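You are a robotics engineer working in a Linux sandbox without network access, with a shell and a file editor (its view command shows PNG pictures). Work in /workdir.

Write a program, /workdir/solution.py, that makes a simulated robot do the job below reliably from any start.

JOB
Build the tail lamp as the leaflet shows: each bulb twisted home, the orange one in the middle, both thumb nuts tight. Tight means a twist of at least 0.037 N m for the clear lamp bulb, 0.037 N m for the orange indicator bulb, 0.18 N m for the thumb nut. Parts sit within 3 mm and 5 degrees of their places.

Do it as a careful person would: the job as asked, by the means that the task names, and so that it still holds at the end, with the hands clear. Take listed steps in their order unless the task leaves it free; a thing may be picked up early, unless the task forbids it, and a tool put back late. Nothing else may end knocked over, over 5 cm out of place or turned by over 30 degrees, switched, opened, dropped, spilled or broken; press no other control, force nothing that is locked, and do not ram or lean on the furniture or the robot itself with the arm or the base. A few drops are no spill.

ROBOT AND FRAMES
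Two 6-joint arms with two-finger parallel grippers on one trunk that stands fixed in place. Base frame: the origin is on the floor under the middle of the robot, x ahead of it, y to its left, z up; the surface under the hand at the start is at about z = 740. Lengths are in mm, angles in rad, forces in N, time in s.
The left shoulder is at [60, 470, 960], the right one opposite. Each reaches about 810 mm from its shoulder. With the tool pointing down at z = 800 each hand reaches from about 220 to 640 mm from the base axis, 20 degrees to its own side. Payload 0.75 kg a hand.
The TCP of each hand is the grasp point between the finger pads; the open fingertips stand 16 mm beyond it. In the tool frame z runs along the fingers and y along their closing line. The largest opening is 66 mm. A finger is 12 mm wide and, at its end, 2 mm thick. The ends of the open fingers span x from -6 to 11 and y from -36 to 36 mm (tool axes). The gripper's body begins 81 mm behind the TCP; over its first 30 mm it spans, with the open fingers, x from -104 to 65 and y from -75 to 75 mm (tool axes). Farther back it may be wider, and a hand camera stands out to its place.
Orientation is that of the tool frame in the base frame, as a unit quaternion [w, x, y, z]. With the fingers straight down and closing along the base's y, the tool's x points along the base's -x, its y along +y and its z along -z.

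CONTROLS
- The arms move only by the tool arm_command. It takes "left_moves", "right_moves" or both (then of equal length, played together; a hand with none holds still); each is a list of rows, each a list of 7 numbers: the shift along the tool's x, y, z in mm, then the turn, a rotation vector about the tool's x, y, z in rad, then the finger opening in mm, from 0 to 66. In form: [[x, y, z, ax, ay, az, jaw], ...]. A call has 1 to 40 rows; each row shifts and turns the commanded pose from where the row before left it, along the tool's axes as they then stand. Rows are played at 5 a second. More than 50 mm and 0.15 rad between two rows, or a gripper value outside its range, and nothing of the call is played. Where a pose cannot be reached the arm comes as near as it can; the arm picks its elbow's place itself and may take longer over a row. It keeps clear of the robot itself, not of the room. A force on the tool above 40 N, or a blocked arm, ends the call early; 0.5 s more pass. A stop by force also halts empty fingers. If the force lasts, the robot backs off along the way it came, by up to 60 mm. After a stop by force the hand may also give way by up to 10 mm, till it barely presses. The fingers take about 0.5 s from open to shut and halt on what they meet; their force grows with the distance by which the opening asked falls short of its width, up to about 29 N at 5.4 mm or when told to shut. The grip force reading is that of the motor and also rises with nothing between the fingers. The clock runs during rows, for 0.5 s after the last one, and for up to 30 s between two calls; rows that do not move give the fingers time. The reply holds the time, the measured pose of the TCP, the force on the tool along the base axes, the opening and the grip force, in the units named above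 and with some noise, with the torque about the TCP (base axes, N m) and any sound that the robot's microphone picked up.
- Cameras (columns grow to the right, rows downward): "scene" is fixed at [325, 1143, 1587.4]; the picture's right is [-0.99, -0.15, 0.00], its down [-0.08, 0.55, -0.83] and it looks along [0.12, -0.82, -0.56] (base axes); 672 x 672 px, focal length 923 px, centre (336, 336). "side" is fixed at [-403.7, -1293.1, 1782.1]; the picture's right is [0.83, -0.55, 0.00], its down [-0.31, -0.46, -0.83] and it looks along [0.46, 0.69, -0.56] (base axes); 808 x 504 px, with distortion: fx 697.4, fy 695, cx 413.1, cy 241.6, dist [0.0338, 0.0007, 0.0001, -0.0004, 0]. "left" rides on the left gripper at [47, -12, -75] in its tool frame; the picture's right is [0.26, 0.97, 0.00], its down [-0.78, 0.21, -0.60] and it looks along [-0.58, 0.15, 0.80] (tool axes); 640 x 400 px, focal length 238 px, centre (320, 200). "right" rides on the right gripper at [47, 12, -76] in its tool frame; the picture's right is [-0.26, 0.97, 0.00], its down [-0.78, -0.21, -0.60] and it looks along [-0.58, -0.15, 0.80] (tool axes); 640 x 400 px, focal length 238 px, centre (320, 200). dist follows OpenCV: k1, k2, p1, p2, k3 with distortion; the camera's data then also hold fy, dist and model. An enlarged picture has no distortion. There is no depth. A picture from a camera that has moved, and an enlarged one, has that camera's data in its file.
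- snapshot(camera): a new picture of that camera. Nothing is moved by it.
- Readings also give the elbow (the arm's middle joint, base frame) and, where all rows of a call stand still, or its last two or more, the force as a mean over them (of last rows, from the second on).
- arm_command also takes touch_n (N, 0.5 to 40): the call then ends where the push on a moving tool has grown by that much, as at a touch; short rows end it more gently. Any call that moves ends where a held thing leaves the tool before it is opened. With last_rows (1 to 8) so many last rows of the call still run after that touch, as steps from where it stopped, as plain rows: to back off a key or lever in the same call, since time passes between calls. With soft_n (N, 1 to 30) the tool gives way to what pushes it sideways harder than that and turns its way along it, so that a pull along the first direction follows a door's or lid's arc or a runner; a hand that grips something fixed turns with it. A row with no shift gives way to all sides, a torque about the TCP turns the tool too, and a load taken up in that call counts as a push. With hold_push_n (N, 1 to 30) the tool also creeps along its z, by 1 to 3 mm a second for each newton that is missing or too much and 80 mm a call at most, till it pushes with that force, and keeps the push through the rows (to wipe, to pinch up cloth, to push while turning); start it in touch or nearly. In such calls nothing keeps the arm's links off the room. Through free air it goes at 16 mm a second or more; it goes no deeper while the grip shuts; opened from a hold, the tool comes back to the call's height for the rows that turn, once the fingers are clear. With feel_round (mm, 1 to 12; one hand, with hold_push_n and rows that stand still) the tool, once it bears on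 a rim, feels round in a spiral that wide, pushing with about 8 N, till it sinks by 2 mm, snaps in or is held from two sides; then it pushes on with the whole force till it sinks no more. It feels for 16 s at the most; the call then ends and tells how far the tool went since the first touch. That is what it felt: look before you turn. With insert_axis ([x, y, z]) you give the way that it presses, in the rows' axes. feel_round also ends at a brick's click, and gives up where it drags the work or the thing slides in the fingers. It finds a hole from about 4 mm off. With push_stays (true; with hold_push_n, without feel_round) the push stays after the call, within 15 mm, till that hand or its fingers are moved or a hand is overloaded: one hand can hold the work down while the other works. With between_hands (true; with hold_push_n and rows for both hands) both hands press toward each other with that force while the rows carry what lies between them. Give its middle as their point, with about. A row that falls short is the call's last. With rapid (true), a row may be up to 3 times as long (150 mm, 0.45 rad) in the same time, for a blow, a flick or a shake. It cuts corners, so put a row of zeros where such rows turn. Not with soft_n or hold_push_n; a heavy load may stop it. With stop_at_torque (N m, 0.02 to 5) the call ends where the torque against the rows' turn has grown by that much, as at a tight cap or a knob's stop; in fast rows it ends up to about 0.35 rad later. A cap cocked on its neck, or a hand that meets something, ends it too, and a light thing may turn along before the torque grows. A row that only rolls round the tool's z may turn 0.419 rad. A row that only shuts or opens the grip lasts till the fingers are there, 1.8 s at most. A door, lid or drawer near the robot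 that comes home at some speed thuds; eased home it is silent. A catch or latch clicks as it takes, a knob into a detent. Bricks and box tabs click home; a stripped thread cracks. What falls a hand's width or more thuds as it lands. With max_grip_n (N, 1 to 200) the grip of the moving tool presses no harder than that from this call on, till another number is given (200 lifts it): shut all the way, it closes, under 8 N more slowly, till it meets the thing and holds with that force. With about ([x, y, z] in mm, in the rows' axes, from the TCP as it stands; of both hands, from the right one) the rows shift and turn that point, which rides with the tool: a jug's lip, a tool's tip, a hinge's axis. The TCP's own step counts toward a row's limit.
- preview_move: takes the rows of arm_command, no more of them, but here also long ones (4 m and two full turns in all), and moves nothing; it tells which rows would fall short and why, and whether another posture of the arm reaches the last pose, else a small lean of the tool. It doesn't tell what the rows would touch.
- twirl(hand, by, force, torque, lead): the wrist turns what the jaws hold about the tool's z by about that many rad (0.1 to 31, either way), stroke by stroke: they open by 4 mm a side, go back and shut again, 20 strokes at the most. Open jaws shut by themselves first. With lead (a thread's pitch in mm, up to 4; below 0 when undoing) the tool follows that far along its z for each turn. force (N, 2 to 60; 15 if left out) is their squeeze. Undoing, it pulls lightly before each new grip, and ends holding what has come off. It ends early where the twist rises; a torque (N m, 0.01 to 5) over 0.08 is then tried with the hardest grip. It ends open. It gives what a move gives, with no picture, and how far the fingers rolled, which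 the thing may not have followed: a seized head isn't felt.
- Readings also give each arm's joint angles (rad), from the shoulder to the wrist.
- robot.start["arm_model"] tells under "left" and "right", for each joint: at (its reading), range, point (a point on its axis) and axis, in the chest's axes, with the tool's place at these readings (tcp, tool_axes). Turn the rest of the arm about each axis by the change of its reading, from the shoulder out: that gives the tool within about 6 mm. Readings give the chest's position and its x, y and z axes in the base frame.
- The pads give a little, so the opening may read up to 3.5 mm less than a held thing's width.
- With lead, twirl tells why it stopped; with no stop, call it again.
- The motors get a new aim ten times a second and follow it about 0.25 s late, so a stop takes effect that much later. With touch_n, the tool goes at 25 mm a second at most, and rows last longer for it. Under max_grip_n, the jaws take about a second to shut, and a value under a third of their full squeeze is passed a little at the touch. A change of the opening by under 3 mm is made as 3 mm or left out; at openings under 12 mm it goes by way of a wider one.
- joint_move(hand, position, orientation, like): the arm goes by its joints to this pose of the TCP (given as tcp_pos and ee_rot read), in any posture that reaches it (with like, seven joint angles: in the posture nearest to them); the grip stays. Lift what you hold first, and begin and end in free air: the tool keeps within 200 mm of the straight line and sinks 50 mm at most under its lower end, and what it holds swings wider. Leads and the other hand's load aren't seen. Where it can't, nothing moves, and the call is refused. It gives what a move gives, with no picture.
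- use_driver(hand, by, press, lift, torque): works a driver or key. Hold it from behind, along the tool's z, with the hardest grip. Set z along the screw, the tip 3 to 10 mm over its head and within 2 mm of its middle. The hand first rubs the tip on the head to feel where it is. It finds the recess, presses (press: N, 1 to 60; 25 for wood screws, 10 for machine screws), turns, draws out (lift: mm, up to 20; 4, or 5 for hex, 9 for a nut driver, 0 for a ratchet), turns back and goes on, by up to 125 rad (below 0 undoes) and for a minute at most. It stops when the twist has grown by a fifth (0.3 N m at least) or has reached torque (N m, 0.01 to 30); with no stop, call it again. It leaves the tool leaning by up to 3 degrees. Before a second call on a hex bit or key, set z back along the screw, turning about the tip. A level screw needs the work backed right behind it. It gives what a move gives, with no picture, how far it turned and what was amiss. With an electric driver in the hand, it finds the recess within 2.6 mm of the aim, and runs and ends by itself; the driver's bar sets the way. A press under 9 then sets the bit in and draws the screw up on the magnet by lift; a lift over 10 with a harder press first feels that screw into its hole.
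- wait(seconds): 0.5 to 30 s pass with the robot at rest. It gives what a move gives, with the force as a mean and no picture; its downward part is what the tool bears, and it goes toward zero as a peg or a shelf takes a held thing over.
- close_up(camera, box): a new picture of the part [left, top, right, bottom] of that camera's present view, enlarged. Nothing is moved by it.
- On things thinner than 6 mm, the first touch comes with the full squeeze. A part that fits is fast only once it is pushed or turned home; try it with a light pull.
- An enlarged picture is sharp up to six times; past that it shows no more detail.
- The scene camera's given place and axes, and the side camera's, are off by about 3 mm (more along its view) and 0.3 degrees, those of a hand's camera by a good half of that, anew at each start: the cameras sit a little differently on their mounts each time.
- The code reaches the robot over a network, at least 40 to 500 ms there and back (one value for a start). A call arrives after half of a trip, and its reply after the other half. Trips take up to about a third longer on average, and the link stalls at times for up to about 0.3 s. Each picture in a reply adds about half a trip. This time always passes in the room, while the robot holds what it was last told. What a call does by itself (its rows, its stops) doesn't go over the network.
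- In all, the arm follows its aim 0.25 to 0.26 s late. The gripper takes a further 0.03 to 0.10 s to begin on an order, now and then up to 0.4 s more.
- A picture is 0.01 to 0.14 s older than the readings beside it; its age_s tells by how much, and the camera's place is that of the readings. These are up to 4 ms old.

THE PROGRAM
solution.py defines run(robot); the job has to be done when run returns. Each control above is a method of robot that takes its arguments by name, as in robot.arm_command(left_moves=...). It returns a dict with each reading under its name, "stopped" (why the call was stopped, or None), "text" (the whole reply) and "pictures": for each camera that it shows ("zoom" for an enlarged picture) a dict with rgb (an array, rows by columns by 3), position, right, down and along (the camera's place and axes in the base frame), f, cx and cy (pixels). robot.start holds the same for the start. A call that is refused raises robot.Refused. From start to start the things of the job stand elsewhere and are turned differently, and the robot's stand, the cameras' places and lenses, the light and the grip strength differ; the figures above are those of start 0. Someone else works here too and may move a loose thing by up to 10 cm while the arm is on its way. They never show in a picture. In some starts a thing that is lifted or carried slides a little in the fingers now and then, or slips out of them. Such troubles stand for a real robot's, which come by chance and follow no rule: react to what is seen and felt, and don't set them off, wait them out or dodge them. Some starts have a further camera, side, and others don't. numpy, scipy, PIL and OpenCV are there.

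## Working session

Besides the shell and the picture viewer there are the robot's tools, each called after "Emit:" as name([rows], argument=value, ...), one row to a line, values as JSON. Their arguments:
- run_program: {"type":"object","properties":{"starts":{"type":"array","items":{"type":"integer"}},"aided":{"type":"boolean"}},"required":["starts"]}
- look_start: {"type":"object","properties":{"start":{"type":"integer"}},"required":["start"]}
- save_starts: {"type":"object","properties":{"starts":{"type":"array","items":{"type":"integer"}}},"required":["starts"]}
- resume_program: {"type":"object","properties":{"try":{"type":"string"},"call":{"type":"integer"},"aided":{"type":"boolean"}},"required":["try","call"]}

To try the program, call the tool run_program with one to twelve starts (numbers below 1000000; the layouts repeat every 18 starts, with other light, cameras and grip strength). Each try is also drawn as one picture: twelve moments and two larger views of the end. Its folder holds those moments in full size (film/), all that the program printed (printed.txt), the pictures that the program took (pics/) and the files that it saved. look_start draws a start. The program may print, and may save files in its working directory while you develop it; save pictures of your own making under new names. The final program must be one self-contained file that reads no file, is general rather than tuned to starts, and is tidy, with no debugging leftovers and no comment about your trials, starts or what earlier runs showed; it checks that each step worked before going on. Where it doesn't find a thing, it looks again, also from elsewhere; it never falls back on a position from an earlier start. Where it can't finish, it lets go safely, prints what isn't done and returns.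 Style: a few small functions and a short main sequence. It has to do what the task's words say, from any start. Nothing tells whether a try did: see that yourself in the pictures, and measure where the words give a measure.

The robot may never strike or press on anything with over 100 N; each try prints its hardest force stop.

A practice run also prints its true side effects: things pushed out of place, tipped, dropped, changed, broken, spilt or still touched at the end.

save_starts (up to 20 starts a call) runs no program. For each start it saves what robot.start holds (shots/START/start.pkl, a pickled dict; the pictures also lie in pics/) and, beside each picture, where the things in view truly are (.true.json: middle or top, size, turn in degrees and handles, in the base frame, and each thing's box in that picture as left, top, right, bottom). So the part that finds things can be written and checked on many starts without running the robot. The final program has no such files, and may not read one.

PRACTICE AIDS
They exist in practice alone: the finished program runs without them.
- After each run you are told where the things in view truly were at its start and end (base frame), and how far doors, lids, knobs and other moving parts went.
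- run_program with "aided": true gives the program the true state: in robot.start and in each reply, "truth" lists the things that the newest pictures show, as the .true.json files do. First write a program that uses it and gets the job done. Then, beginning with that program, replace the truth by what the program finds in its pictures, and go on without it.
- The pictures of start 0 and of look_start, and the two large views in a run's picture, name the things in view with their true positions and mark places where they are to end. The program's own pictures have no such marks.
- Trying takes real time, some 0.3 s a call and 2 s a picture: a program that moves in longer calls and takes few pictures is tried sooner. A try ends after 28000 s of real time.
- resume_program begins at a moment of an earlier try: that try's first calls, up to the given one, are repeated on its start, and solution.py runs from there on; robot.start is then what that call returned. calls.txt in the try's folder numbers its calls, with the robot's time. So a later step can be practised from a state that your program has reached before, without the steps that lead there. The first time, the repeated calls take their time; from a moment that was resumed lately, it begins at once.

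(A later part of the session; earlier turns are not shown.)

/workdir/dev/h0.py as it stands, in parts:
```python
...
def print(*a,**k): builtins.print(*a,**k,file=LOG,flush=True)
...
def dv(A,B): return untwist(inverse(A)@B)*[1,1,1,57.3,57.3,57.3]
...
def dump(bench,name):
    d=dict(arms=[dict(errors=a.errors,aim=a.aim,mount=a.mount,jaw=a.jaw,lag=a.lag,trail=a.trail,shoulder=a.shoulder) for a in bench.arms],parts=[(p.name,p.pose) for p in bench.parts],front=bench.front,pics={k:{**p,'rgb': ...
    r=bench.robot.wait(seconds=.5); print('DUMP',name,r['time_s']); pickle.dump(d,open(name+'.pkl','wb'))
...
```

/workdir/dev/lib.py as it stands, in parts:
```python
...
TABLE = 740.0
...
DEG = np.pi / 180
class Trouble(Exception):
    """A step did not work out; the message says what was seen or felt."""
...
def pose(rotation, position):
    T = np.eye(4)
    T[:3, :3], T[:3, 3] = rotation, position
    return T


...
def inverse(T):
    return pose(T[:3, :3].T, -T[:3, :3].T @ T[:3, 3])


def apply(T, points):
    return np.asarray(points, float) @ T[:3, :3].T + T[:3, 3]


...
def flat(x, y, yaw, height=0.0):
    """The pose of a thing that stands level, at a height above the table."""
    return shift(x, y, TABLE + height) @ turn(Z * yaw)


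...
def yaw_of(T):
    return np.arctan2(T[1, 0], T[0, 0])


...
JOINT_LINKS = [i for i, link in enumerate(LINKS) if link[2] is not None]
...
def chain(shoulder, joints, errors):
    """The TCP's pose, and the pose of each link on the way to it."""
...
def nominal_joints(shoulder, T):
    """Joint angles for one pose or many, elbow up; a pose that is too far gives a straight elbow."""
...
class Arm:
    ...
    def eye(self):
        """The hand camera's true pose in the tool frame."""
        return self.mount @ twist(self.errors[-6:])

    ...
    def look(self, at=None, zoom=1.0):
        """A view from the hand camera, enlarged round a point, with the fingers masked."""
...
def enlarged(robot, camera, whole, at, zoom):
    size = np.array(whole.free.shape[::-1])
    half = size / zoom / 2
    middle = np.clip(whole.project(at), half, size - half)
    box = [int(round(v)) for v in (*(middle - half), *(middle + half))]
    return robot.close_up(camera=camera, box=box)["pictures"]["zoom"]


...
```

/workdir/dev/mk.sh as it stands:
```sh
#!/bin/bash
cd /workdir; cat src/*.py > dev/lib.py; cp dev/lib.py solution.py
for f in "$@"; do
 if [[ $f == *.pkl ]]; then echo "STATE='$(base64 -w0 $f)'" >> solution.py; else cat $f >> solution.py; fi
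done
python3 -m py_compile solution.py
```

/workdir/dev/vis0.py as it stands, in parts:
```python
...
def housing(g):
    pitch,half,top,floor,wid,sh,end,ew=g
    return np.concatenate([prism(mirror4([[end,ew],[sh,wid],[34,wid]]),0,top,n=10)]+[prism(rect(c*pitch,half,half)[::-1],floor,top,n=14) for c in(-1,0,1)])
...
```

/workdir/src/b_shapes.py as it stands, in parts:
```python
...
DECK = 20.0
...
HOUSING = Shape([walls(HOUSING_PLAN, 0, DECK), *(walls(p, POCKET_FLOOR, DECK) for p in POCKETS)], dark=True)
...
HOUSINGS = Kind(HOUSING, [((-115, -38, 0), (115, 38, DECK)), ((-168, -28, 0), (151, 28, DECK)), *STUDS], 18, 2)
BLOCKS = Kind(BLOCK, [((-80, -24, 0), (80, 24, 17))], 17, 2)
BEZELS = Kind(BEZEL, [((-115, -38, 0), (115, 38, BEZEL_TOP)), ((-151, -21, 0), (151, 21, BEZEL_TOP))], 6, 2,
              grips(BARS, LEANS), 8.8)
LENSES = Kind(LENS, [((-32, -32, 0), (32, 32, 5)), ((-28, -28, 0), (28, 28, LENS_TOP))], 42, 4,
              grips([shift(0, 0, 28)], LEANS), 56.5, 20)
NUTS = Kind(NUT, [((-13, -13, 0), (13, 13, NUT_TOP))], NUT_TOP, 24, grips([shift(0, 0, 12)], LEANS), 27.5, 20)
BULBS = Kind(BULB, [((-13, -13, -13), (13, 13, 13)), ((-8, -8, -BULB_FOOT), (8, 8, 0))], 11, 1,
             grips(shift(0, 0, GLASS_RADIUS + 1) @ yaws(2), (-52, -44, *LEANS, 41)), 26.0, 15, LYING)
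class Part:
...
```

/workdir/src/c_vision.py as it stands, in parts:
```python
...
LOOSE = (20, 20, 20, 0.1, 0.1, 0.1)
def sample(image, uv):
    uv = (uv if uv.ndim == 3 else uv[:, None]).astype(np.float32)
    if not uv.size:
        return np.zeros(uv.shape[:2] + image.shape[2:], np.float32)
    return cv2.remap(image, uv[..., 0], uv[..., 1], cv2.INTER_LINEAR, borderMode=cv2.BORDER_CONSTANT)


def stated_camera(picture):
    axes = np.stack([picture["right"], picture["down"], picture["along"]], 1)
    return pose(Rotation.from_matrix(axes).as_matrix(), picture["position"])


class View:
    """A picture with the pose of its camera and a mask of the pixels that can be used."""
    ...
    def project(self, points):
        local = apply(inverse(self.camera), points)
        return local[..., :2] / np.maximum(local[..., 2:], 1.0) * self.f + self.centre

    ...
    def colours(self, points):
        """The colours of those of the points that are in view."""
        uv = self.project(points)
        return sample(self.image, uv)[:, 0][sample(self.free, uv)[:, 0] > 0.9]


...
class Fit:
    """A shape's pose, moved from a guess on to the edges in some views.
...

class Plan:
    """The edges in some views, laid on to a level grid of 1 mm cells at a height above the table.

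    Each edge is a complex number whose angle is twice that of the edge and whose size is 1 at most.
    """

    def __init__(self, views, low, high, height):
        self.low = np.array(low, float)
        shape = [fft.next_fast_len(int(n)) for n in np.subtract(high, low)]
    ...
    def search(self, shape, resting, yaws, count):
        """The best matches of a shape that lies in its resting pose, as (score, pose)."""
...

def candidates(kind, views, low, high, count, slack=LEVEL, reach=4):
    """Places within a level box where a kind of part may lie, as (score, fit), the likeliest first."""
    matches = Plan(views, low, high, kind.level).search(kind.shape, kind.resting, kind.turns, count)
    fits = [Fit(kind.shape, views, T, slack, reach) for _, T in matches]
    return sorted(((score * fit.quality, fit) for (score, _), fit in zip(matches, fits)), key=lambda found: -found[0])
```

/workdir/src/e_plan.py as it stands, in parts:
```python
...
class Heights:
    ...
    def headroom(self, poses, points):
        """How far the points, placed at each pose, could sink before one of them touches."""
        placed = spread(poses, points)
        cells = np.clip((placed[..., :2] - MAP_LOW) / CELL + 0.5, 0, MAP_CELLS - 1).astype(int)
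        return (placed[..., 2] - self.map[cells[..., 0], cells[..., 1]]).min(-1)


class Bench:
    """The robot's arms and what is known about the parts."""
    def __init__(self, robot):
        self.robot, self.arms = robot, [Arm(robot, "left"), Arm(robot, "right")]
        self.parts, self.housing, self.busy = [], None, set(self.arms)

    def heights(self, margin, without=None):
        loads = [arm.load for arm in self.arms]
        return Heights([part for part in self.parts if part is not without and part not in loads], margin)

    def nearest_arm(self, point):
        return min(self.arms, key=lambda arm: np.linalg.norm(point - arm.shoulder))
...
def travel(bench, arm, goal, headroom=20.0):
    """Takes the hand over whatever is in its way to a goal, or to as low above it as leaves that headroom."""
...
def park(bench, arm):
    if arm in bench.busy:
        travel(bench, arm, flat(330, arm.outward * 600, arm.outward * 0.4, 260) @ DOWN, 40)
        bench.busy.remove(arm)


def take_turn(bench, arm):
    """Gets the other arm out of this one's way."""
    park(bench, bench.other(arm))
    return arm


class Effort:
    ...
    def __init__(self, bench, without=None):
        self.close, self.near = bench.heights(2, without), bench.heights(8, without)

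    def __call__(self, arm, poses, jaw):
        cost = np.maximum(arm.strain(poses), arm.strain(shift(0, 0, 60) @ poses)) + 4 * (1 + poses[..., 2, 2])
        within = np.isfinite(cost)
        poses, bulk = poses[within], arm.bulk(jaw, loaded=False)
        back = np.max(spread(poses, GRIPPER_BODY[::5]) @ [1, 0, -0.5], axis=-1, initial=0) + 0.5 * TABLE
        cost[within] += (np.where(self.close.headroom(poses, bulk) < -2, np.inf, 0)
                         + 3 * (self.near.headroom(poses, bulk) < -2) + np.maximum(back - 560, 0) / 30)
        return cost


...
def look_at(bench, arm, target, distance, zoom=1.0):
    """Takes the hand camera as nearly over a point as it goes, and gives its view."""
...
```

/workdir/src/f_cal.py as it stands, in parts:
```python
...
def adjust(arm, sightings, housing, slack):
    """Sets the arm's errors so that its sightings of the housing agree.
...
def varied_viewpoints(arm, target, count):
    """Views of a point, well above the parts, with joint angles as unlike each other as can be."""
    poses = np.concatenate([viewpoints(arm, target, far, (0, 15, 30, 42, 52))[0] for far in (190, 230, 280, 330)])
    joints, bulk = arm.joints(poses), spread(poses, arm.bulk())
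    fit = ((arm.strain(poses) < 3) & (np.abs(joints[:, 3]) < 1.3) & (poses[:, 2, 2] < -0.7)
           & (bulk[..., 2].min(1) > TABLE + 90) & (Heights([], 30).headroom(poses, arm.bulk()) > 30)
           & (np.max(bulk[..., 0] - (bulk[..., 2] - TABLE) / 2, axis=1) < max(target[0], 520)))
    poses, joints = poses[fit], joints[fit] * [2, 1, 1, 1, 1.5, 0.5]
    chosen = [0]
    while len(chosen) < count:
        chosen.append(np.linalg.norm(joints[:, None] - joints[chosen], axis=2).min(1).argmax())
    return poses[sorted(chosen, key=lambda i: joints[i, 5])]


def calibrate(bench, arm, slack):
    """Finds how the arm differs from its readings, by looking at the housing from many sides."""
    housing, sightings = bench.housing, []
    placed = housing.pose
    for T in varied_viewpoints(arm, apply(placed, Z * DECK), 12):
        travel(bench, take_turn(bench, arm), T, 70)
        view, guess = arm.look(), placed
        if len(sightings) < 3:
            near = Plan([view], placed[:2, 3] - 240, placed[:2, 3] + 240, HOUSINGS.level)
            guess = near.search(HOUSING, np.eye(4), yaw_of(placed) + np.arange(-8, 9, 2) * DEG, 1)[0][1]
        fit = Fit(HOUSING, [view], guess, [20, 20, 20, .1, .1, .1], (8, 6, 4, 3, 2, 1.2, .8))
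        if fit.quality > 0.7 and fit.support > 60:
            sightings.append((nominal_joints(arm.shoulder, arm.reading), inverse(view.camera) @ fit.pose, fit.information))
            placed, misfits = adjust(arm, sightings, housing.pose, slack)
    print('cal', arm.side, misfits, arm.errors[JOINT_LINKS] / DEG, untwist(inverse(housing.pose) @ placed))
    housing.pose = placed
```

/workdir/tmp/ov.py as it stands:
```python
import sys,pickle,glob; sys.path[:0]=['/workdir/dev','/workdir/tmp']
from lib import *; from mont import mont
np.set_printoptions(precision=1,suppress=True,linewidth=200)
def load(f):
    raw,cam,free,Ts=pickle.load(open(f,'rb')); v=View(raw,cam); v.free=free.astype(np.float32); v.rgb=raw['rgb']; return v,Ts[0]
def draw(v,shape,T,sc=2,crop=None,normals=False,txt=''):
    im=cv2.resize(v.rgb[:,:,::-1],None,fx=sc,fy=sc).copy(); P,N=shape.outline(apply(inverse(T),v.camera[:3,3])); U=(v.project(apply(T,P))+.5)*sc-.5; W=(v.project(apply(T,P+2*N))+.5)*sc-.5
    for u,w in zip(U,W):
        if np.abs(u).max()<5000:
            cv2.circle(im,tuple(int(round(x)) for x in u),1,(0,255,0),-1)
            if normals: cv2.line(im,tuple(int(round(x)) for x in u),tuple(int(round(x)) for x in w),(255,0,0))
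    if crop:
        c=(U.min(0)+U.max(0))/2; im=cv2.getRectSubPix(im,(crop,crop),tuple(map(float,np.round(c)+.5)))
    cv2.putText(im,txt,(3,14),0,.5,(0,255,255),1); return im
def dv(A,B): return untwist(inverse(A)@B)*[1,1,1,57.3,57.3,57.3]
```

```bash
cd /workdir && python3 - <<'E'
s=open('src/f_cal.py').read()
s=s[:s.index('def calibrate')]+'''def calibrate(bench, arm, slack):
    """Finds how the arm differs from its readings, by looking at the housing from many sides."""
    placed, sightings, views, misfits = bench.housing.pose, [], [], np.empty(0)
    stations = varied_viewpoints(arm, apply(placed, Z * DECK), 22)
    for T in sorted(stations[:12], key=lambda T: arm.joints(T)[5]) + list(stations[12:]):
        travel(bench, take_turn(bench, arm), T, 70)
        view = arm.look()
        near = Plan([view], placed[:2, 3] - 240, placed[:2, 3] + 240, HOUSINGS.level)
        matches = near.search(HOUSING, np.eye(4), yaw_of(placed) + np.arange(-10, 11, 2) * DEG, 3)
        fit = best_fit(HOUSING, [view], [placed] + [T for _, T in matches], LOOSE, 8)
        joints = nominal_joints(arm.shoulder, arm.reading)
        if fit.quality > 0.8 and fit.support > 60:
            views.append(view)
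            sightings.append((joints, inverse(view.camera) @ fit.pose, fit.information))
            placed, misfits = adjust(arm, sightings, bench.housing.pose, slack)
        if np.sum(misfits < 25) >= 12:
            break
    if np.sum(misfits < 25) < 8:
        raise Trouble(f"the {arm.side} hand's views of the housing do not agree")
    for view, (joints, *_) in zip(views, sightings):
        view.camera = chain(arm.shoulder, joints, arm.errors)[0] @ arm.eye
    bench.housing.pose = placed
    return views


'''
s=s.replace("    return poses[sorted(chosen, key=lambda i: joints[i, 5])]","    return poses[chosen]")
open('src/f_cal.py','w').write(s)
s=open('src/c_vision.py').read()
s=s.replace('''class Plan:''','''def best_fit(shape, views, guesses, *options):
    return max((Fit(shape, views, T, *options) for T in guesses), key=lambda fit: fit.quality)


class Plan:''')
open('src/c_vision.py','w').write(s)
s=open('src/e_plan.py').read()
s=s.replace("        self.parts, self.housing, self.busy = [], None, set(self.arms)\n","        self.parts, self.housing, self.busy = [], None, set(self.arms)\n\n    def extent(self):\n        \"\"\"From where to where, ahead of the robot, the parts lie.\"\"\"\n        ahead = np.concatenate([apply(part.pose, part.kind.points)[:, 0] for part in self.parts] + [[400]])\n        return ahead.min(), ahead.max()\n")
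s=s.replace("        self.close, self.near = bench.heights(2, without), bench.heights(8, without)\n","        self.close, self.near = bench.heights(2, without), bench.heights(8, without)\n        self.back = max(bench.extent()[1], LEAFLET)\n")
s=s.replace("""        cost[within] += (np.where(self.close.headroom(poses, bulk) < -2, np.inf, 0)
                         + 3 * (self.near.headroom(poses, bulk) < -2) + np.maximum(back - 560, 0) / 30)""","""        cost[within] += (np.where((self.close.headroom(poses, bulk) < -2) | (back > self.back), np.inf, 0)
                         + 3 * (self.near.headroom(poses, bulk) < -2) + np.maximum(back + 40 - self.back, 0) / 20)""")
s=s.replace("STAND = ","LEAFLET = 570.0\nSTAND = ")
open('src/e_plan.py','w').write(s)
E
cat > src/g_find.py <<'E'
# ---------------------------------------------------------------- finding things

def overviews(bench):
    """Views of the middle of the bench: from the fixed cameras, then from the hands."""
    for camera in ("scene", "side"):
        if whole := bench.robot.start["pictures"].get(camera):
            picture = enlarged(bench.robot, camera, View(whole, stated_camera(whole)), (400, 0, TABLE), 1.3)
            yield View(picture, stated_camera(picture))
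    for arm, x, y in itertools.product(bench.arms, (330, 480), (0, 200)):
        yield look_at(bench, arm, (x, y * arm.outward, TABLE), 300)


def find_housing(bench):
    for view in overviews(bench):
        _, fit = candidates(HOUSINGS, [view], (120, -450), (720, 450), 5, LOOSE, 8)[0]
        if fit.quality > 0.8 and fit.support > 150:
            bench.housing = Part("housing", HOUSINGS, flat(*fit.pose[:2, 3], yaw_of(fit.pose)))
            bench.parts = [bench.housing]
            return
    raise Trouble("the housing is nowhere to be seen")


def sweep(bench, arm, xs, ys, distance):
    """Views of an arm's half of the bench."""
    places = [(x, y * arm.outward, TABLE) for k, y in enumerate(ys) for x in xs[::(-1) ** k]]
    return [look_at(bench, arm, place, distance) for place in places]


E
cat > dev/x14.py <<'E'
def run(robot):
    bench=Bench(robot)
    for a in bench.arms: park(bench,a)
    find_housing(bench); H=bench.housing.pose; V=[]
    for a,sl in zip(bench.arms,(10,.01)):
        c=calibrate(bench,a,sl); print(a.side,len(c),a.reply['time_s'],a.errors[JOINT_LINKS]/DEG,dv(H,bench.housing.pose)); V+=[(0,v) for v in c]+[(1,v) for v in sweep(bench,a,(270,410,550),(110,290,470),260)]
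    pickle.dump((bench.housing.pose,[(k,cv2.imencode('.png',v.raw['rgb'])[1],{**v.raw,'rgb':0},v.camera,np.packbits(v.free>0)) for k,v in V],robot.snapshot(camera='scene')['truth']+robot.start['truth']),open('survey.pkl','wb'))
E
dev/mk.sh dev/h0.py dev/x14.py
```

```text
(no output)
```

Emit:
run_program(starts=[36,37,39,41,43,47,50,52], aided=true)

```text
start 36: the program ran to its end; ended at 202 s after 90 calls; force stops 0; side effects: none; picture: runs/038_start36/film.png
truly, at the start (base frame, mm): lamp housing middle [505.0, 3.0, 763.0], turned -87.0 degrees; red lens middle [448.0, 238.0, 762.0], turned -97.0 degrees; orange lens middle [442.0, 394.0, 762.0], turned -88.0 degrees; clear lens middle [382.0, 74.0, 762.0], turned 47.0 degrees; lamp bezel middle [665.0, -129.0, 744.0], turned -92.0 degrees; clear lamp bulb middle [393.0, -409.0, 751.0], turned 45.0 degrees; orange indicator bulb middle [639.0, -369.0, 751.0], turned 174.0 degrees; clear lamp bulb middle [418.0, -257.0, 751.0], turned -84.0 degrees; thumb nut middle [362.0, -151.0, 748.0], turned -166.0 degrees; thumb nut middle [377.0, -499.0, 748.0], turned 7.0 degrees; bulb block middle [500.0, -340.0, 748.0], turned -90.0 degrees
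truly, at the end (base frame, mm): lamp housing middle [505.0, 3.0, 763.0], turned -87.0 degrees; red lens middle [448.0, 238.0, 762.0], turned -97.0 degrees; orange lens middle [442.0, 394.0, 762.0], turned -88.0 degrees; clear lens middle [382.0, 74.0, 762.0], turned 47.0 degrees; lamp bezel middle [665.0, -129.0, 744.0], turned -92.0 degrees; clear lamp bulb middle [393.0, -409.0, 751.0], turned 45.0 degrees; orange indicator bulb middle [639.0, -369.0, 751.0], turned 174.0 degrees; clear lamp bulb middle [418.0, -257.0, 751.0], turned -84.0 degrees; thumb nut middle [362.0, -151.0, 748.0], turned -166.0 degrees; thumb nut middle [377.0, -499.0, 748.0], turned 7.0 degrees; bulb block middle [500.0, -340.0, 748.0], turned -90.0 degrees

start 37: the program ran to its end; ended at 216 s after 91 calls; force stops 0; side effects: none; picture: runs/038_start37/film.png
truly, at the start (base frame, mm): lamp housing middle [490.0, 88.0, 763.0], turned -81.0 degrees; red lens middle [354.0, 427.0, 762.0], turned 93.0 degrees; orange lens middle [366.0, 192.0, 762.0], turned 92.0 degrees; clear lens middle [513.0, 346.0, 762.0], turned 177.0 degrees; lamp bezel middle [638.0, 225.0, 744.0], turned -101.0 degrees; clear lamp bulb middle [380.0, -270.0, 751.0], turned -121.0 degrees; orange indicator bulb middle [562.0, -259.0, 751.0], turned -36.0 degrees; clear lamp bulb middle [323.0, -134.0, 751.0], turned -149.0 degrees; thumb nut middle [289.0, -54.0, 748.0], turned 82.0 degrees; thumb nut middle [381.0, 14.0, 748.0], turned 34.0 degrees; bulb block middle [450.0, -240.0, 748.0], turned -90.0 degrees
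truly, at the end (base frame, mm): lamp housing middle [490.0, 88.0, 763.0], turned -81.0 degrees; red lens middle [354.0, 427.0, 762.0], turned 93.0 degrees; orange lens middle [366.0, 192.0, 762.0], turned 92.0 degrees; clear lens middle [513.0, 346.0, 762.0], turned 177.0 degrees; lamp bezel middle [638.0, 225.0, 744.0], turned -101.0 degrees; clear lamp bulb middle [380.0, -270.0, 751.0], turned -121.0 degrees; orange indicator bulb middle [562.0, -259.0, 751.0], turned -36.0 degrees; clear lamp bulb middle [323.0, -134.0, 751.0], turned -149.0 degrees; thumb nut middle [289.0, -54.0, 748.0], turned 82.0 degrees; thumb nut middle [381.0, 14.0, 748.0], turned 34.0 degrees; bulb block middle [450.0, -240.0, 748.0], turned -90.0 degrees

start 39: the program ran to its end; ended at 284 s after 111 calls; force stops 0; side effects: none; picture: runs/038_start39/film.png
truly, at the start (base frame, mm): lamp housing middle [244.0, 135.0, 763.0], turned -85.0 degrees; red lens middle [277.0, 430.0, 762.0], turned -161.0 degrees; orange lens middle [430.0, 212.0, 762.0], turned 178.0 degrees; clear lens middle [479.0, 413.0, 762.0], turned -79.0 degrees; lamp bezel middle [481.0, -39.0, 744.0], turned -104.0 degrees; clear lamp bulb middle [432.0, -275.0, 751.0], turned -44.0 degrees; orange indicator bulb middle [366.0, -409.0, 751.0], turned -79.0 degrees; clear lamp bulb middle [247.0, -81.0, 751.0], turned 81.0 degrees; thumb nut middle [365.0, 1.0, 748.0], turned 153.0 degrees; thumb nut middle [495.0, -258.0, 748.0], turned 35.0 degrees; bulb block middle [350.0, -240.0, 748.0], turned -90.0 degrees
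truly, at the end (base frame, mm): lamp housing middle [244.0, 135.0, 763.0], turned -85.0 degrees; red lens middle [277.0, 430.0, 762.0], turned -161.0 degrees; orange lens middle [430.0, 212.0, 762.0], turned 178.0 degrees; clear lens middle [479.0, 413.0, 762.0], turned -79.0 degrees; lamp bezel middle [481.0, -39.0, 744.0], turned -104.0 degrees; clear lamp bulb middle [432.0, -275.0, 751.0], turned -44.0 degrees; orange indicator bulb middle [366.0, -409.0, 751.0], turned -79.0 degrees; clear lamp bulb middle [247.0, -81.0, 751.0], turned 81.0 degrees; thumb nut middle [365.0, 1.0, 748.0], turned 153.0 degrees; thumb nut middle [495.0, -258.0, 748.0], turned 35.0 degrees; bulb block middle [350.0, -240.0, 748.0], turned -90.0 degrees

start 41: the program ran to its end; ended at 227 s after 90 calls; force stops 0; side effects: none; picture: runs/038_start41/film.png
truly, at the start (base frame, mm): lamp housing middle [353.0, 125.0, 763.0], turned -92.0 degrees; red lens middle [233.0, 83.0, 762.0], turned 24.0 degrees; orange lens middle [291.0, 456.0, 762.0], turned 168.0 degrees; clear lens middle [300.0, 346.0, 762.0], turned 2.0 degrees; lamp bezel middle [471.0, 121.0, 744.0], turned 89.0 degrees; clear lamp bulb middle [495.0, -78.0, 751.0], turned -73.0 degrees; orange indicator bulb middle [566.0, -29.0, 751.0], turned 96.0 degrees; clear lamp bulb middle [204.0, -74.0, 751.0], turned -146.0 degrees; thumb nut middle [294.0, -270.0, 748.0], turned -3.0 degrees; thumb nut middle [526.0, -129.0, 748.0], turned -95.0 degrees; bulb block middle [350.0, -190.0, 748.0], turned -90.0 degrees; leaflet middle [714.0, 129.0, 873.0], turned -89.0 degrees
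truly, at the end (base frame, mm): lamp housing middle [353.0, 125.0, 763.0], turned -92.0 degrees; red lens middle [233.0, 83.0, 762.0], turned 24.0 degrees; orange lens middle [291.0, 456.0, 762.0], turned 168.0 degrees; clear lens middle [300.0, 346.0, 762.0], turned 2.0 degrees; lamp bezel middle [471.0, 121.0, 744.0], turned 89.0 degrees; clear lamp bulb middle [495.0, -78.0, 751.0], turned -73.0 degrees; orange indicator bulb middle [566.0, -29.0, 751.0], turned 96.0 degrees; clear lamp bulb middle [204.0, -74.0, 751.0], turned -146.0 degrees; thumb nut middle [294.0, -270.0, 748.0], turned -3.0 degrees; thumb nut middle [526.0, -129.0, 748.0], turned -95.0 degrees; bulb block middle [350.0, -190.0, 748.0], turned -90.0 degrees

start 43: the program ran to its end; ended at 221 s after 91 calls; force stops 0; side effects: none; picture: runs/038_start43/film.png
truly, at the start (base frame, mm): lamp housing middle [317.0, -62.0, 763.0], turned 76.0 degrees; red lens middle [240.0, 305.0, 762.0], turned 71.0 degrees; orange lens middle [271.0, 207.0, 762.0], turned 20.0 degrees; clear lens middle [473.0, 317.0, 762.0], turned -11.0 degrees; lamp bezel middle [479.0, -130.0, 744.0], turned -94.0 degrees; clear lamp bulb middle [585.0, -114.0, 751.0], turned 39.0 degrees; orange indicator bulb middle [275.0, -263.0, 751.0], turned 42.0 degrees; clear lamp bulb middle [268.0, -521.0, 751.0], turned -93.0 degrees; thumb nut middle [236.0, -392.0, 748.0], turned 141.0 degrees; thumb nut middle [240.0, -335.0, 748.0], turned -50.0 degrees; bulb block middle [350.0, -340.0, 748.0], turned -90.0 degrees; leaflet middle [752.0, -32.0, 873.0], turned -100.0 degrees
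truly, at the end (base frame, mm): lamp housing middle [317.0, -62.0, 763.0], turned 76.0 degrees; red lens middle [240.0, 305.0, 762.0], turned 71.0 degrees; orange lens middle [271.0, 207.0, 762.0], turned 20.0 degrees; clear lens middle [473.0, 317.0, 762.0], turned -11.0 degrees; lamp bezel middle [479.0, -130.0, 744.0], turned -94.0 degrees; clear lamp bulb middle [585.0, -114.0, 751.0], turned 39.0 degrees; orange indicator bulb middle [275.0, -263.0, 751.0], turned 42.0 degrees; clear lamp bulb middle [268.0, -521.0, 751.0], turned -93.0 degrees; thumb nut middle [236.0, -392.0, 748.0], turned 141.0 degrees; thumb nut middle [240.0, -335.0, 748.0], turned -50.0 degrees; bulb block middle [350.0, -340.0, 748.0], turned -90.0 degrees

start 47: the program ran to its end; ended at 233 s after 96 calls; force stops 0; side effects: none; picture: runs/038_start47/film.png
truly, at the start (base frame, mm): lamp housing middle [458.0, -41.0, 763.0], turned -93.0 degrees; red lens middle [641.0, 141.0, 762.0], turned -64.0 degrees; orange lens middle [437.0, 190.0, 762.0], turned 4.0 degrees; clear lens middle [527.0, 350.0, 762.0], turned 75.0 degrees; lamp bezel middle [615.0, -82.0, 744.0], turned 96.0 degrees; clear lamp bulb middle [314.0, -85.0, 751.0], turned 123.0 degrees; orange indicator bulb middle [657.0, -311.0, 751.0], turned 2.0 degrees; clear lamp bulb middle [444.0, -234.0, 751.0], turned 139.0 degrees; thumb nut middle [299.0, -170.0, 748.0], turned -88.0 degrees; thumb nut middle [347.0, -286.0, 748.0], turned 153.0 degrees; bulb block middle [450.0, -340.0, 748.0], turned -90.0 degrees
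truly, at the end (base frame, mm): lamp housing middle [458.0, -41.0, 763.0], turned -93.0 degrees; red lens middle [641.0, 141.0, 762.0], turned -64.0 degrees; orange lens middle [437.0, 190.0, 762.0], turned 4.0 degrees; clear lens middle [527.0, 350.0, 762.0], turned 75.0 degrees; lamp bezel middle [615.0, -82.0, 744.0], turned 96.0 degrees; clear lamp bulb middle [314.0, -85.0, 751.0], turned 123.0 degrees; orange indicator bulb middle [657.0, -311.0, 751.0], turned 2.0 degrees; clear lamp bulb middle [444.0, -234.0, 751.0], turned 139.0 degrees; thumb nut middle [299.0, -170.0, 748.0], turned -88.0 degrees; thumb nut middle [347.0, -286.0, 748.0], turned 153.0 degrees; bulb block middle [450.0, -340.0, 748.0], turned -90.0 degrees

start 50: the program ran to its end; ended at 234 s after 91 calls; force stops 0; side effects: none; picture: runs/038_start50/film.png
truly, at the start (base frame, mm): lamp housing middle [429.0, 125.0, 763.0], turned -90.0 degrees; red lens middle [499.0, 376.0, 762.0], turned 7.0 degrees; orange lens middle [413.0, 375.0, 762.0], turned -180.0 degrees; clear lens middle [642.0, 273.0, 762.0], turned -165.0 degrees; lamp bezel middle [622.0, 56.0, 744.0], turned -86.0 degrees; clear lamp bulb middle [321.0, 113.0, 751.0], turned -87.0 degrees; orange indicator bulb middle [330.0, -256.0, 751.0], turned -61.0 degrees; clear lamp bulb middle [527.0, 223.0, 751.0], turned 89.0 degrees; thumb nut middle [302.0, -163.0, 748.0], turned -85.0 degrees; thumb nut middle [528.0, 45.0, 748.0], turned 17.0 degrees; bulb block middle [450.0, -140.0, 748.0], turned -90.0 degrees
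truly, at the end (base frame, mm): lamp housing middle [429.0, 125.0, 763.0], turned -90.0 degrees; red lens middle [499.0, 376.0, 762.0], turned 7.0 degrees; orange lens middle [413.0, 375.0, 762.0], turned -180.0 degrees; clear lens middle [642.0, 273.0, 762.0], turned -165.0 degrees; lamp bezel middle [622.0, 56.0, 744.0], turned -86.0 degrees; clear lamp bulb middle [321.0, 113.0, 751.0], turned -87.0 degrees; orange indicator bulb middle [330.0, -256.0, 751.0], turned -61.0 degrees; clear lamp bulb middle [527.0, 223.0, 751.0], turned 89.0 degrees; thumb nut middle [302.0, -163.0, 748.0], turned -85.0 degrees; thumb nut middle [528.0, 45.0, 748.0], turned 17.0 degrees; bulb block middle [450.0, -140.0, 748.0], turned -90.0 degrees

start 52: the program ran to its end; ended at 259 s after 90 calls; force stops 0; side effects: none; picture: runs/038_start52/film.png
truly, at the start (base frame, mm): lamp housing middle [301.0, -32.0, 763.0], turned 116.0 degrees; red lens middle [369.0, 195.0, 762.0], turned -87.0 degrees; orange lens middle [259.0, 254.0, 762.0], turned 160.0 degrees; clear lens middle [478.0, 168.0, 762.0], turned -150.0 degrees; lamp bezel middle [513.0, -82.0, 744.0], turned -88.0 degrees; clear lamp bulb middle [436.0, -405.0, 751.0], turned -106.0 degrees; orange indicator bulb middle [252.0, -261.0, 751.0], turned 122.0 degrees; clear lamp bulb middle [411.0, -279.0, 751.0], turned -72.0 degrees; thumb nut middle [240.0, -541.0, 748.0], turned 80.0 degrees; thumb nut middle [287.0, -365.0, 748.0], turned 89.0 degrees; bulb block middle [350.0, -390.0, 748.0], turned -90.0 degrees; leaflet middle [733.0, 20.0, 873.0], turned -91.0 degrees
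truly, at the end (base frame, mm): lamp housing middle [301.0, -32.0, 763.0], turned 116.0 degrees; red lens middle [369.0, 195.0, 762.0], turned -87.0 degrees; orange lens middle [259.0, 254.0, 762.0], turned 160.0 degrees; clear lens middle [478.0, 168.0, 762.0], turned -150.0 degrees; lamp bezel middle [513.0, -82.0, 744.0], turned -88.0 degrees; clear lamp bulb middle [436.0, -405.0, 751.0], turned -106.0 degrees; orange indicator bulb middle [252.0, -261.0, 751.0], turned 122.0 degrees; clear lamp bulb middle [411.0, -279.0, 751.0], turned -72.0 degrees; thumb nut middle [240.0, -541.0, 748.0], turned 80.0 degrees; thumb nut middle [287.0, -365.0, 748.0], turned 89.0 degrees; bulb block middle [350.0, -390.0, 748.0], turned -90.0 degrees
```

```bash
cd /workdir; tail -n 3 runs/038_*/log.txt | grep -v '^$'; cat > tmp/sv.py <<'E'
from ov import *
import time
def survey_data(n):
    H,V,tr=pickle.load(open(glob.glob(f'/workdir/runs/*_start{n}/survey.pkl')[-1],'rb')); out=[]
    for k,png,raw,cam,free in V:
        raw['rgb']=cv2.imdecode(png,1); v=View(raw,cam); v.rgb=raw['rgb']; v.free=np.unpackbits(free).reshape(400,640).astype(np.float32); v.k=k; out.append(v)
    T=[]
    for t in tr:
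        if not any(t['centre']==u['centre'] for u in T): T.append(t)
    return H,out,T
NS=[36,37,39,41,43,47,50,52]
E
cat > tmp/r7.py <<'E'
from sv import *
ims=[]
for n in (36,52):
    H,V,tr=survey_data(n)
    g=np.dstack([*(np.indices((620,1250))+np.array([130,-640])[:,None,None]),np.full((620,1250),TABLE+15)]); tot=0;W=1e-6
    for v in V:
        if not v.k: continue
        uv=v.project(g); ray=g-v.camera[:3,3]; w=sample(v.free,uv)*(ray[...,2]**2/np.sum(ray**2,-1))**4; tot=tot+w[...,None]*sample(v.image,uv); W=W+w
    ims.append((tot/W[...,None])[::-1,::-1,::-1])
cv2.imwrite('m.png',np.vstack(ims))
E
cd tmp; python3 r7.py
```

```text
==> runs/038_start36/log.txt <==
left 12 75.3 [ 0.4 -0.1 -0.7 -0.9 -0.  -0.4] [ 1.1 -4.1  0.   0.   0.   0.4]
right 12 172.2 [-0.1 -0.8 -0.   1.1  1.8  0.9] [ 1.1 -4.1  0.   0.   0.   0.4]
==> runs/038_start37/log.txt <==
left 12 80.5 [ 0.2 -0.5 -0.4 -0.8 -0.2 -2.4] [-1.5 -0.   0.   0.   0.  -0.4]
right 12 183.9 [ 0.2 -0.3  0.1 -1.9  0.8  0.5] [-1.5 -0.   0.   0.   0.  -0.4]
==> runs/038_start39/log.txt <==
left 12 136.1 [-0.3  0.5 -0.1  1.3 -0.5  0.7] [ 1.6 -7.8  0.   0.   0.  -1. ]
right 12 253.5 [ 0.1  0.4 -0.  -0.5 -1.   0.1] [ 1.6 -7.8  0.   0.   0.  -1. ]
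==> runs/038_start41/log.txt <==
left 12 94.8 [-0.2  0.4 -0.4 -0.5 -0.5  2.6] [-1.6 -4.3  0.   0.   0.   0. ]
right 12 195.5 [-0.9  0.1 -0.2  1.6  0.2 -0.1] [-1.6 -4.3  0.   0.   0.   0. ]
==> runs/038_start43/log.txt <==
left 12 85.6 [-0.3  0.3 -0.7 -0.  -1.2  4.2] [-2.2  0.1  0.   0.   0.   0.1]
right 12 191.5 [ 0.7 -0.2 -0.1 -3.3 -0.7  2.5] [-2.2  0.1  0.   0.   0.   0.1]
==> runs/038_start47/log.txt <==
left 13 89.9 [-1.3  0.1 -0.3  4.  -2.   1.2] [ -4.7 -11.4   0.    0.    0.   -2.7]
right 12 201.5 [ 0.1 -0.1 -0.1 -1.5 -1.3  0.6] [ -4.7 -11.4   0.    0.    0.   -2.7]
==> runs/038_start50/log.txt <==
left 12 92.1 [ 0.3 -0.1  0.  -1.7 -1.8  0.1] [ 0.7 -7.1  0.   0.   0.  -0. ]
right 12 199.0 [ 0.2 -0.4  0.  -0.7  0.7 -1.9] [ 0.7 -7.1  0.   0.   0.  -0. ]
==> runs/038_start52/log.txt <==
left 12 95.9 [ 0.1 -0.  -0.  -1.3 -1.3  0.4] [-3.6 -0.1  0.   0.   0.  -0.2]
right 12 218.3 [-0.7  0.3 -0.2  1.2  0.1  4.5] [-3.6 -0.1  0.   0.   0.  -0.2][ WARN:0@4.067] global loadsave.cpp:1063 imwrite_ Unsupported depth image for selected encoder is fallbacked to CV_8U.
```

View /workdir/tmp/m.png

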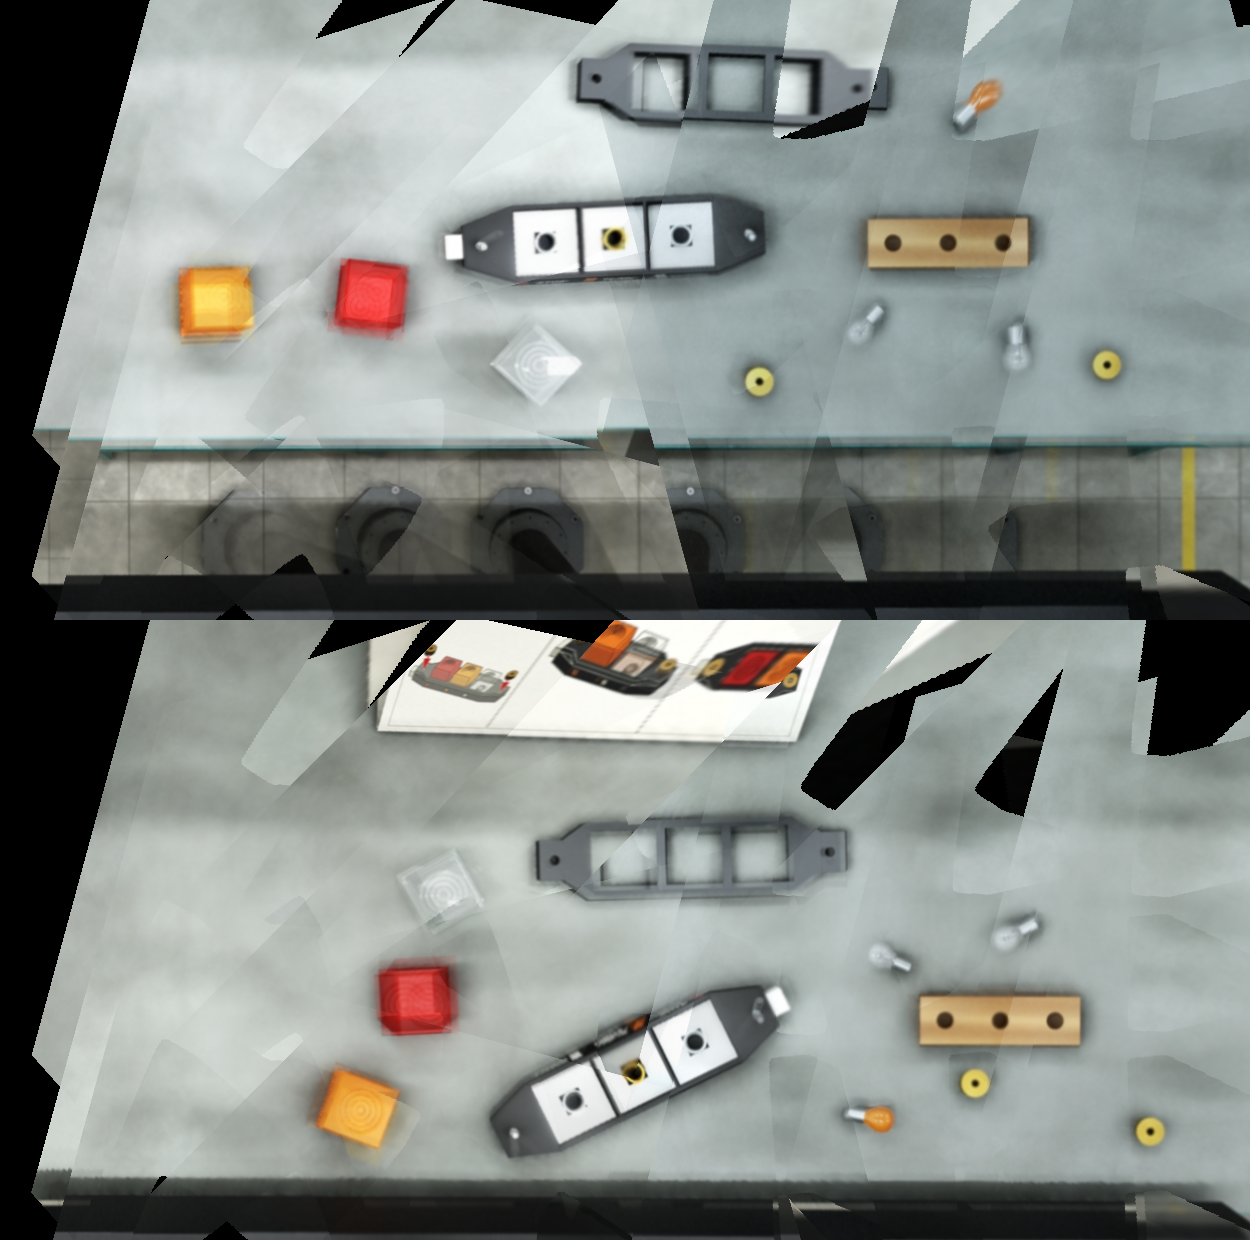

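```bash
cd /workdir && python3 - <<'E'
s=open('src/c_vision.py').read()
s=s.replace('''def candidates(''','''def nearest_views(views, point, count=3):
    def remoteness(view):
        return np.linalg.norm((view.camera[:3, 3] - point) * (1, 1, 0.5)) + 1e4 * (not len(view.colours([point])))
    return sorted(views, key=remoteness)[:count]


def candidates(''')
s=s.replace("Fit(kind.shape, views, T, slack, reach) for _","Fit(kind.shape, nearest_views(views, T[:3, 3]), T, slack, reach) for _")
open('src/c_vision.py','w').write(s)
E
dev/mk.sh; cat > tmp/r8.py <<'E'
from sv import *
for n in NS:
    H,V,tr=survey_data(n); print('--',n)
    for name,k,c in(('bezel',BEZELS,3),('block',BLOCKS,3),('lens',LENSES,6),('nut',NUTS,8),('bulb',BULBS,14)):
        t0=time.time(); C=candidates(k,V,(140,-660),(780,660),c); T=[t for t in tr if t['name'].endswith(name)]; s=''
        for sc,f in C[:len(T)+2]:
            t=min(tr,key=lambda t:np.linalg.norm(t['centre'][:2]-f.pose[:2,3])); d=np.linalg.norm(t['centre'][:2]-f.pose[:2,3])
            s+=f" [{sc:.2f} q{f.quality:.2f} {'OK' if t in T and d<25 else '-'+t['name'].split()[-1] if d<40 else '--'}]"
        print(name,s,round(time.time()-t0,1))
E
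cd tmp; python3 r8.py
```

```text
-- 36
bezel  [0.66 q0.83 OK] [0.26 q0.55 --] [0.20 q0.43 --] 8.7
block  [0.84 q0.96 OK] [0.37 q0.69 OK] [0.34 q0.65 OK] 7.4
lens  [0.35 q0.79 OK] [0.32 q0.73 OK] [0.22 q0.75 OK] [0.10 q0.40 -bezel] [0.07 q0.29 -housing] 6.4
nut  [0.85 q0.93 OK] [0.74 q0.80 OK] [0.24 q0.70 -bulb] [0.22 q0.66 -bulb] 5.9
bulb  [0.39 q0.79 OK] [0.30 q0.60 OK] [0.26 q0.62 -nut] [0.25 q0.55 OK] [0.23 q0.54 OK] 7.1
-- 37
bezel  [0.63 q0.82 OK] [0.26 q0.57 --] [0.21 q0.44 --] 7.8
block  [0.91 q0.98 OK] [0.41 q0.73 OK] [0.39 q0.70 OK] 6.6
lens  [0.37 q0.70 OK] [0.31 q0.76 OK] [0.11 q0.41 -bezel] [0.11 q0.42 OK] [0.08 q0.36 OK] 5.8
nut  [0.89 q0.95 OK] [0.83 q0.90 OK] [0.38 q0.70 -bulb] [0.26 q0.55 -bulb] 5.6
bulb  [0.59 q0.86 OK] [0.51 q0.79 OK] [0.36 q0.70 OK] [0.32 q0.76 OK] [0.30 q0.67 OK] 6.8
-- 39
bezel  [0.53 q0.70 OK] [0.25 q0.54 --] [0.18 q0.39 --] 8.3
block  [0.91 q0.97 OK] [0.43 q0.74 OK] [0.36 q0.66 OK] 6.8
lens  [0.50 q0.92 OK] [0.37 q0.82 OK] [0.22 q0.66 OK] [0.15 q0.45 -bezel] [0.13 q0.43 -bezel] 6.0
nut  [0.87 q0.91 OK] [0.84 q0.90 OK] [0.40 q0.67 -bulb] [0.27 q0.74 -bulb] 5.6
bulb  [0.53 q0.72 OK] [0.40 q0.67 OK] [0.37 q0.74 OK] [0.35 q0.68 OK] [0.35 q0.61 OK] 6.8
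-- 41
bezel  [0.53 q0.70 OK] [0.21 q0.47 --] [0.13 q0.28 -housing] 8.1
block  [0.91 q0.97 OK] [0.41 q0.70 OK] [0.39 q0.69 OK] 6.9
lens  [0.39 q0.76 OK] [0.37 q0.88 OK] [0.18 q0.66 OK] [0.08 q0.40 -housing] [0.08 q0.38 OK] 6.2
nut  [0.87 q0.94 OK] [0.80 q0.89 OK] [0.37 q0.77 -bulb] [0.23 q0.53 -bulb] 5.9
bulb  [0.49 q0.85 OK] [0.34 q0.65 --] [0.33 q0.66 -nut] [0.33 q0.57 OK] [0.31 q0.61 OK] 7.3
-- 43
bezel  [0.62 q0.80 OK] [0.28 q0.59 --] [0.21 q0.45 --] 7.9
block  [0.89 q0.97 OK] [0.35 q0.63 OK] [0.33 q0.60 OK] 6.6
lens  [0.37 q0.80 OK] [0.33 q0.75 OK] [0.25 q0.69 OK] [0.11 q0.54 OK] [0.10 q0.44 --] 5.6
nut  [0.78 q0.90 OK] [0.77 q0.88 OK] [0.35 q0.65 -bulb] [0.23 q0.63 -bulb] 5.3
bulb  [0.53 q0.76 OK] [0.45 q0.78 OK] [0.40 q0.73 OK] [0.28 q0.61 -nut] [0.25 q0.60 OK] 6.4
-- 47
bezel  [0.65 q0.88 OK] [0.35 q0.75 --] [0.10 q0.22 -housing] 7.6
block  [0.86 q0.95 OK] [0.39 q0.70 OK] [0.34 q0.63 OK] 6.5
lens  [0.29 q0.66 OK] [0.25 q0.65 OK] [0.14 q0.49 OK] [0.09 q0.44 --] [0.08 q0.41 OK] 5.6
nut  [0.79 q0.87 OK] [0.76 q0.82 OK] [0.36 q0.59 -bulb] [0.22 q0.51 --] 5.3
bulb  [0.58 q0.82 OK] [0.42 q0.71 OK] [0.29 q0.56 OK] [0.26 q0.64 --] [0.25 q0.64 OK] 6.5
-- 50
bezel  [0.70 q0.89 OK] [0.27 q0.56 --] [0.27 q0.57 --] 7.7
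block  [0.89 q0.97 OK] [0.36 q0.68 OK] [0.36 q0.65 OK] 6.3
lens  [0.46 q0.87 OK] [0.32 q0.79 OK] [0.12 q0.52 OK] [0.11 q0.46 OK] [0.09 q0.39 -housing] 5.4
nut  [0.85 q0.93 OK] [0.80 q0.88 OK] [0.37 q0.65 -bulb] [0.22 q0.68 -bulb] 5.1
bulb  [0.53 q0.73 OK] [0.31 q0.72 OK] [0.30 q0.58 OK] [0.29 q0.67 OK] [0.26 q0.58 -nut] 6.3
-- 52
bezel  [0.61 q0.79 OK] [0.25 q0.53 --] [0.17 q0.36 -housing] 7.4
block  [0.90 q0.97 OK] [0.39 q0.69 OK] [0.38 q0.67 OK] 6.4
lens  [0.47 q0.91 OK] [0.36 q0.77 OK] [0.26 q0.77 OK] [0.11 q0.42 --] [0.09 q0.37 -bezel] 5.6
nut  [0.83 q0.94 OK] [0.79 q0.89 OK] [0.35 q0.68 -bulb] [0.24 q0.59 -bulb] 5.1
bulb  [0.59 q0.84 OK] [0.36 q0.62 OK] [0.36 q0.70 OK] [0.36 q0.75 OK] [0.29 q0.72 OK] 6.2
```

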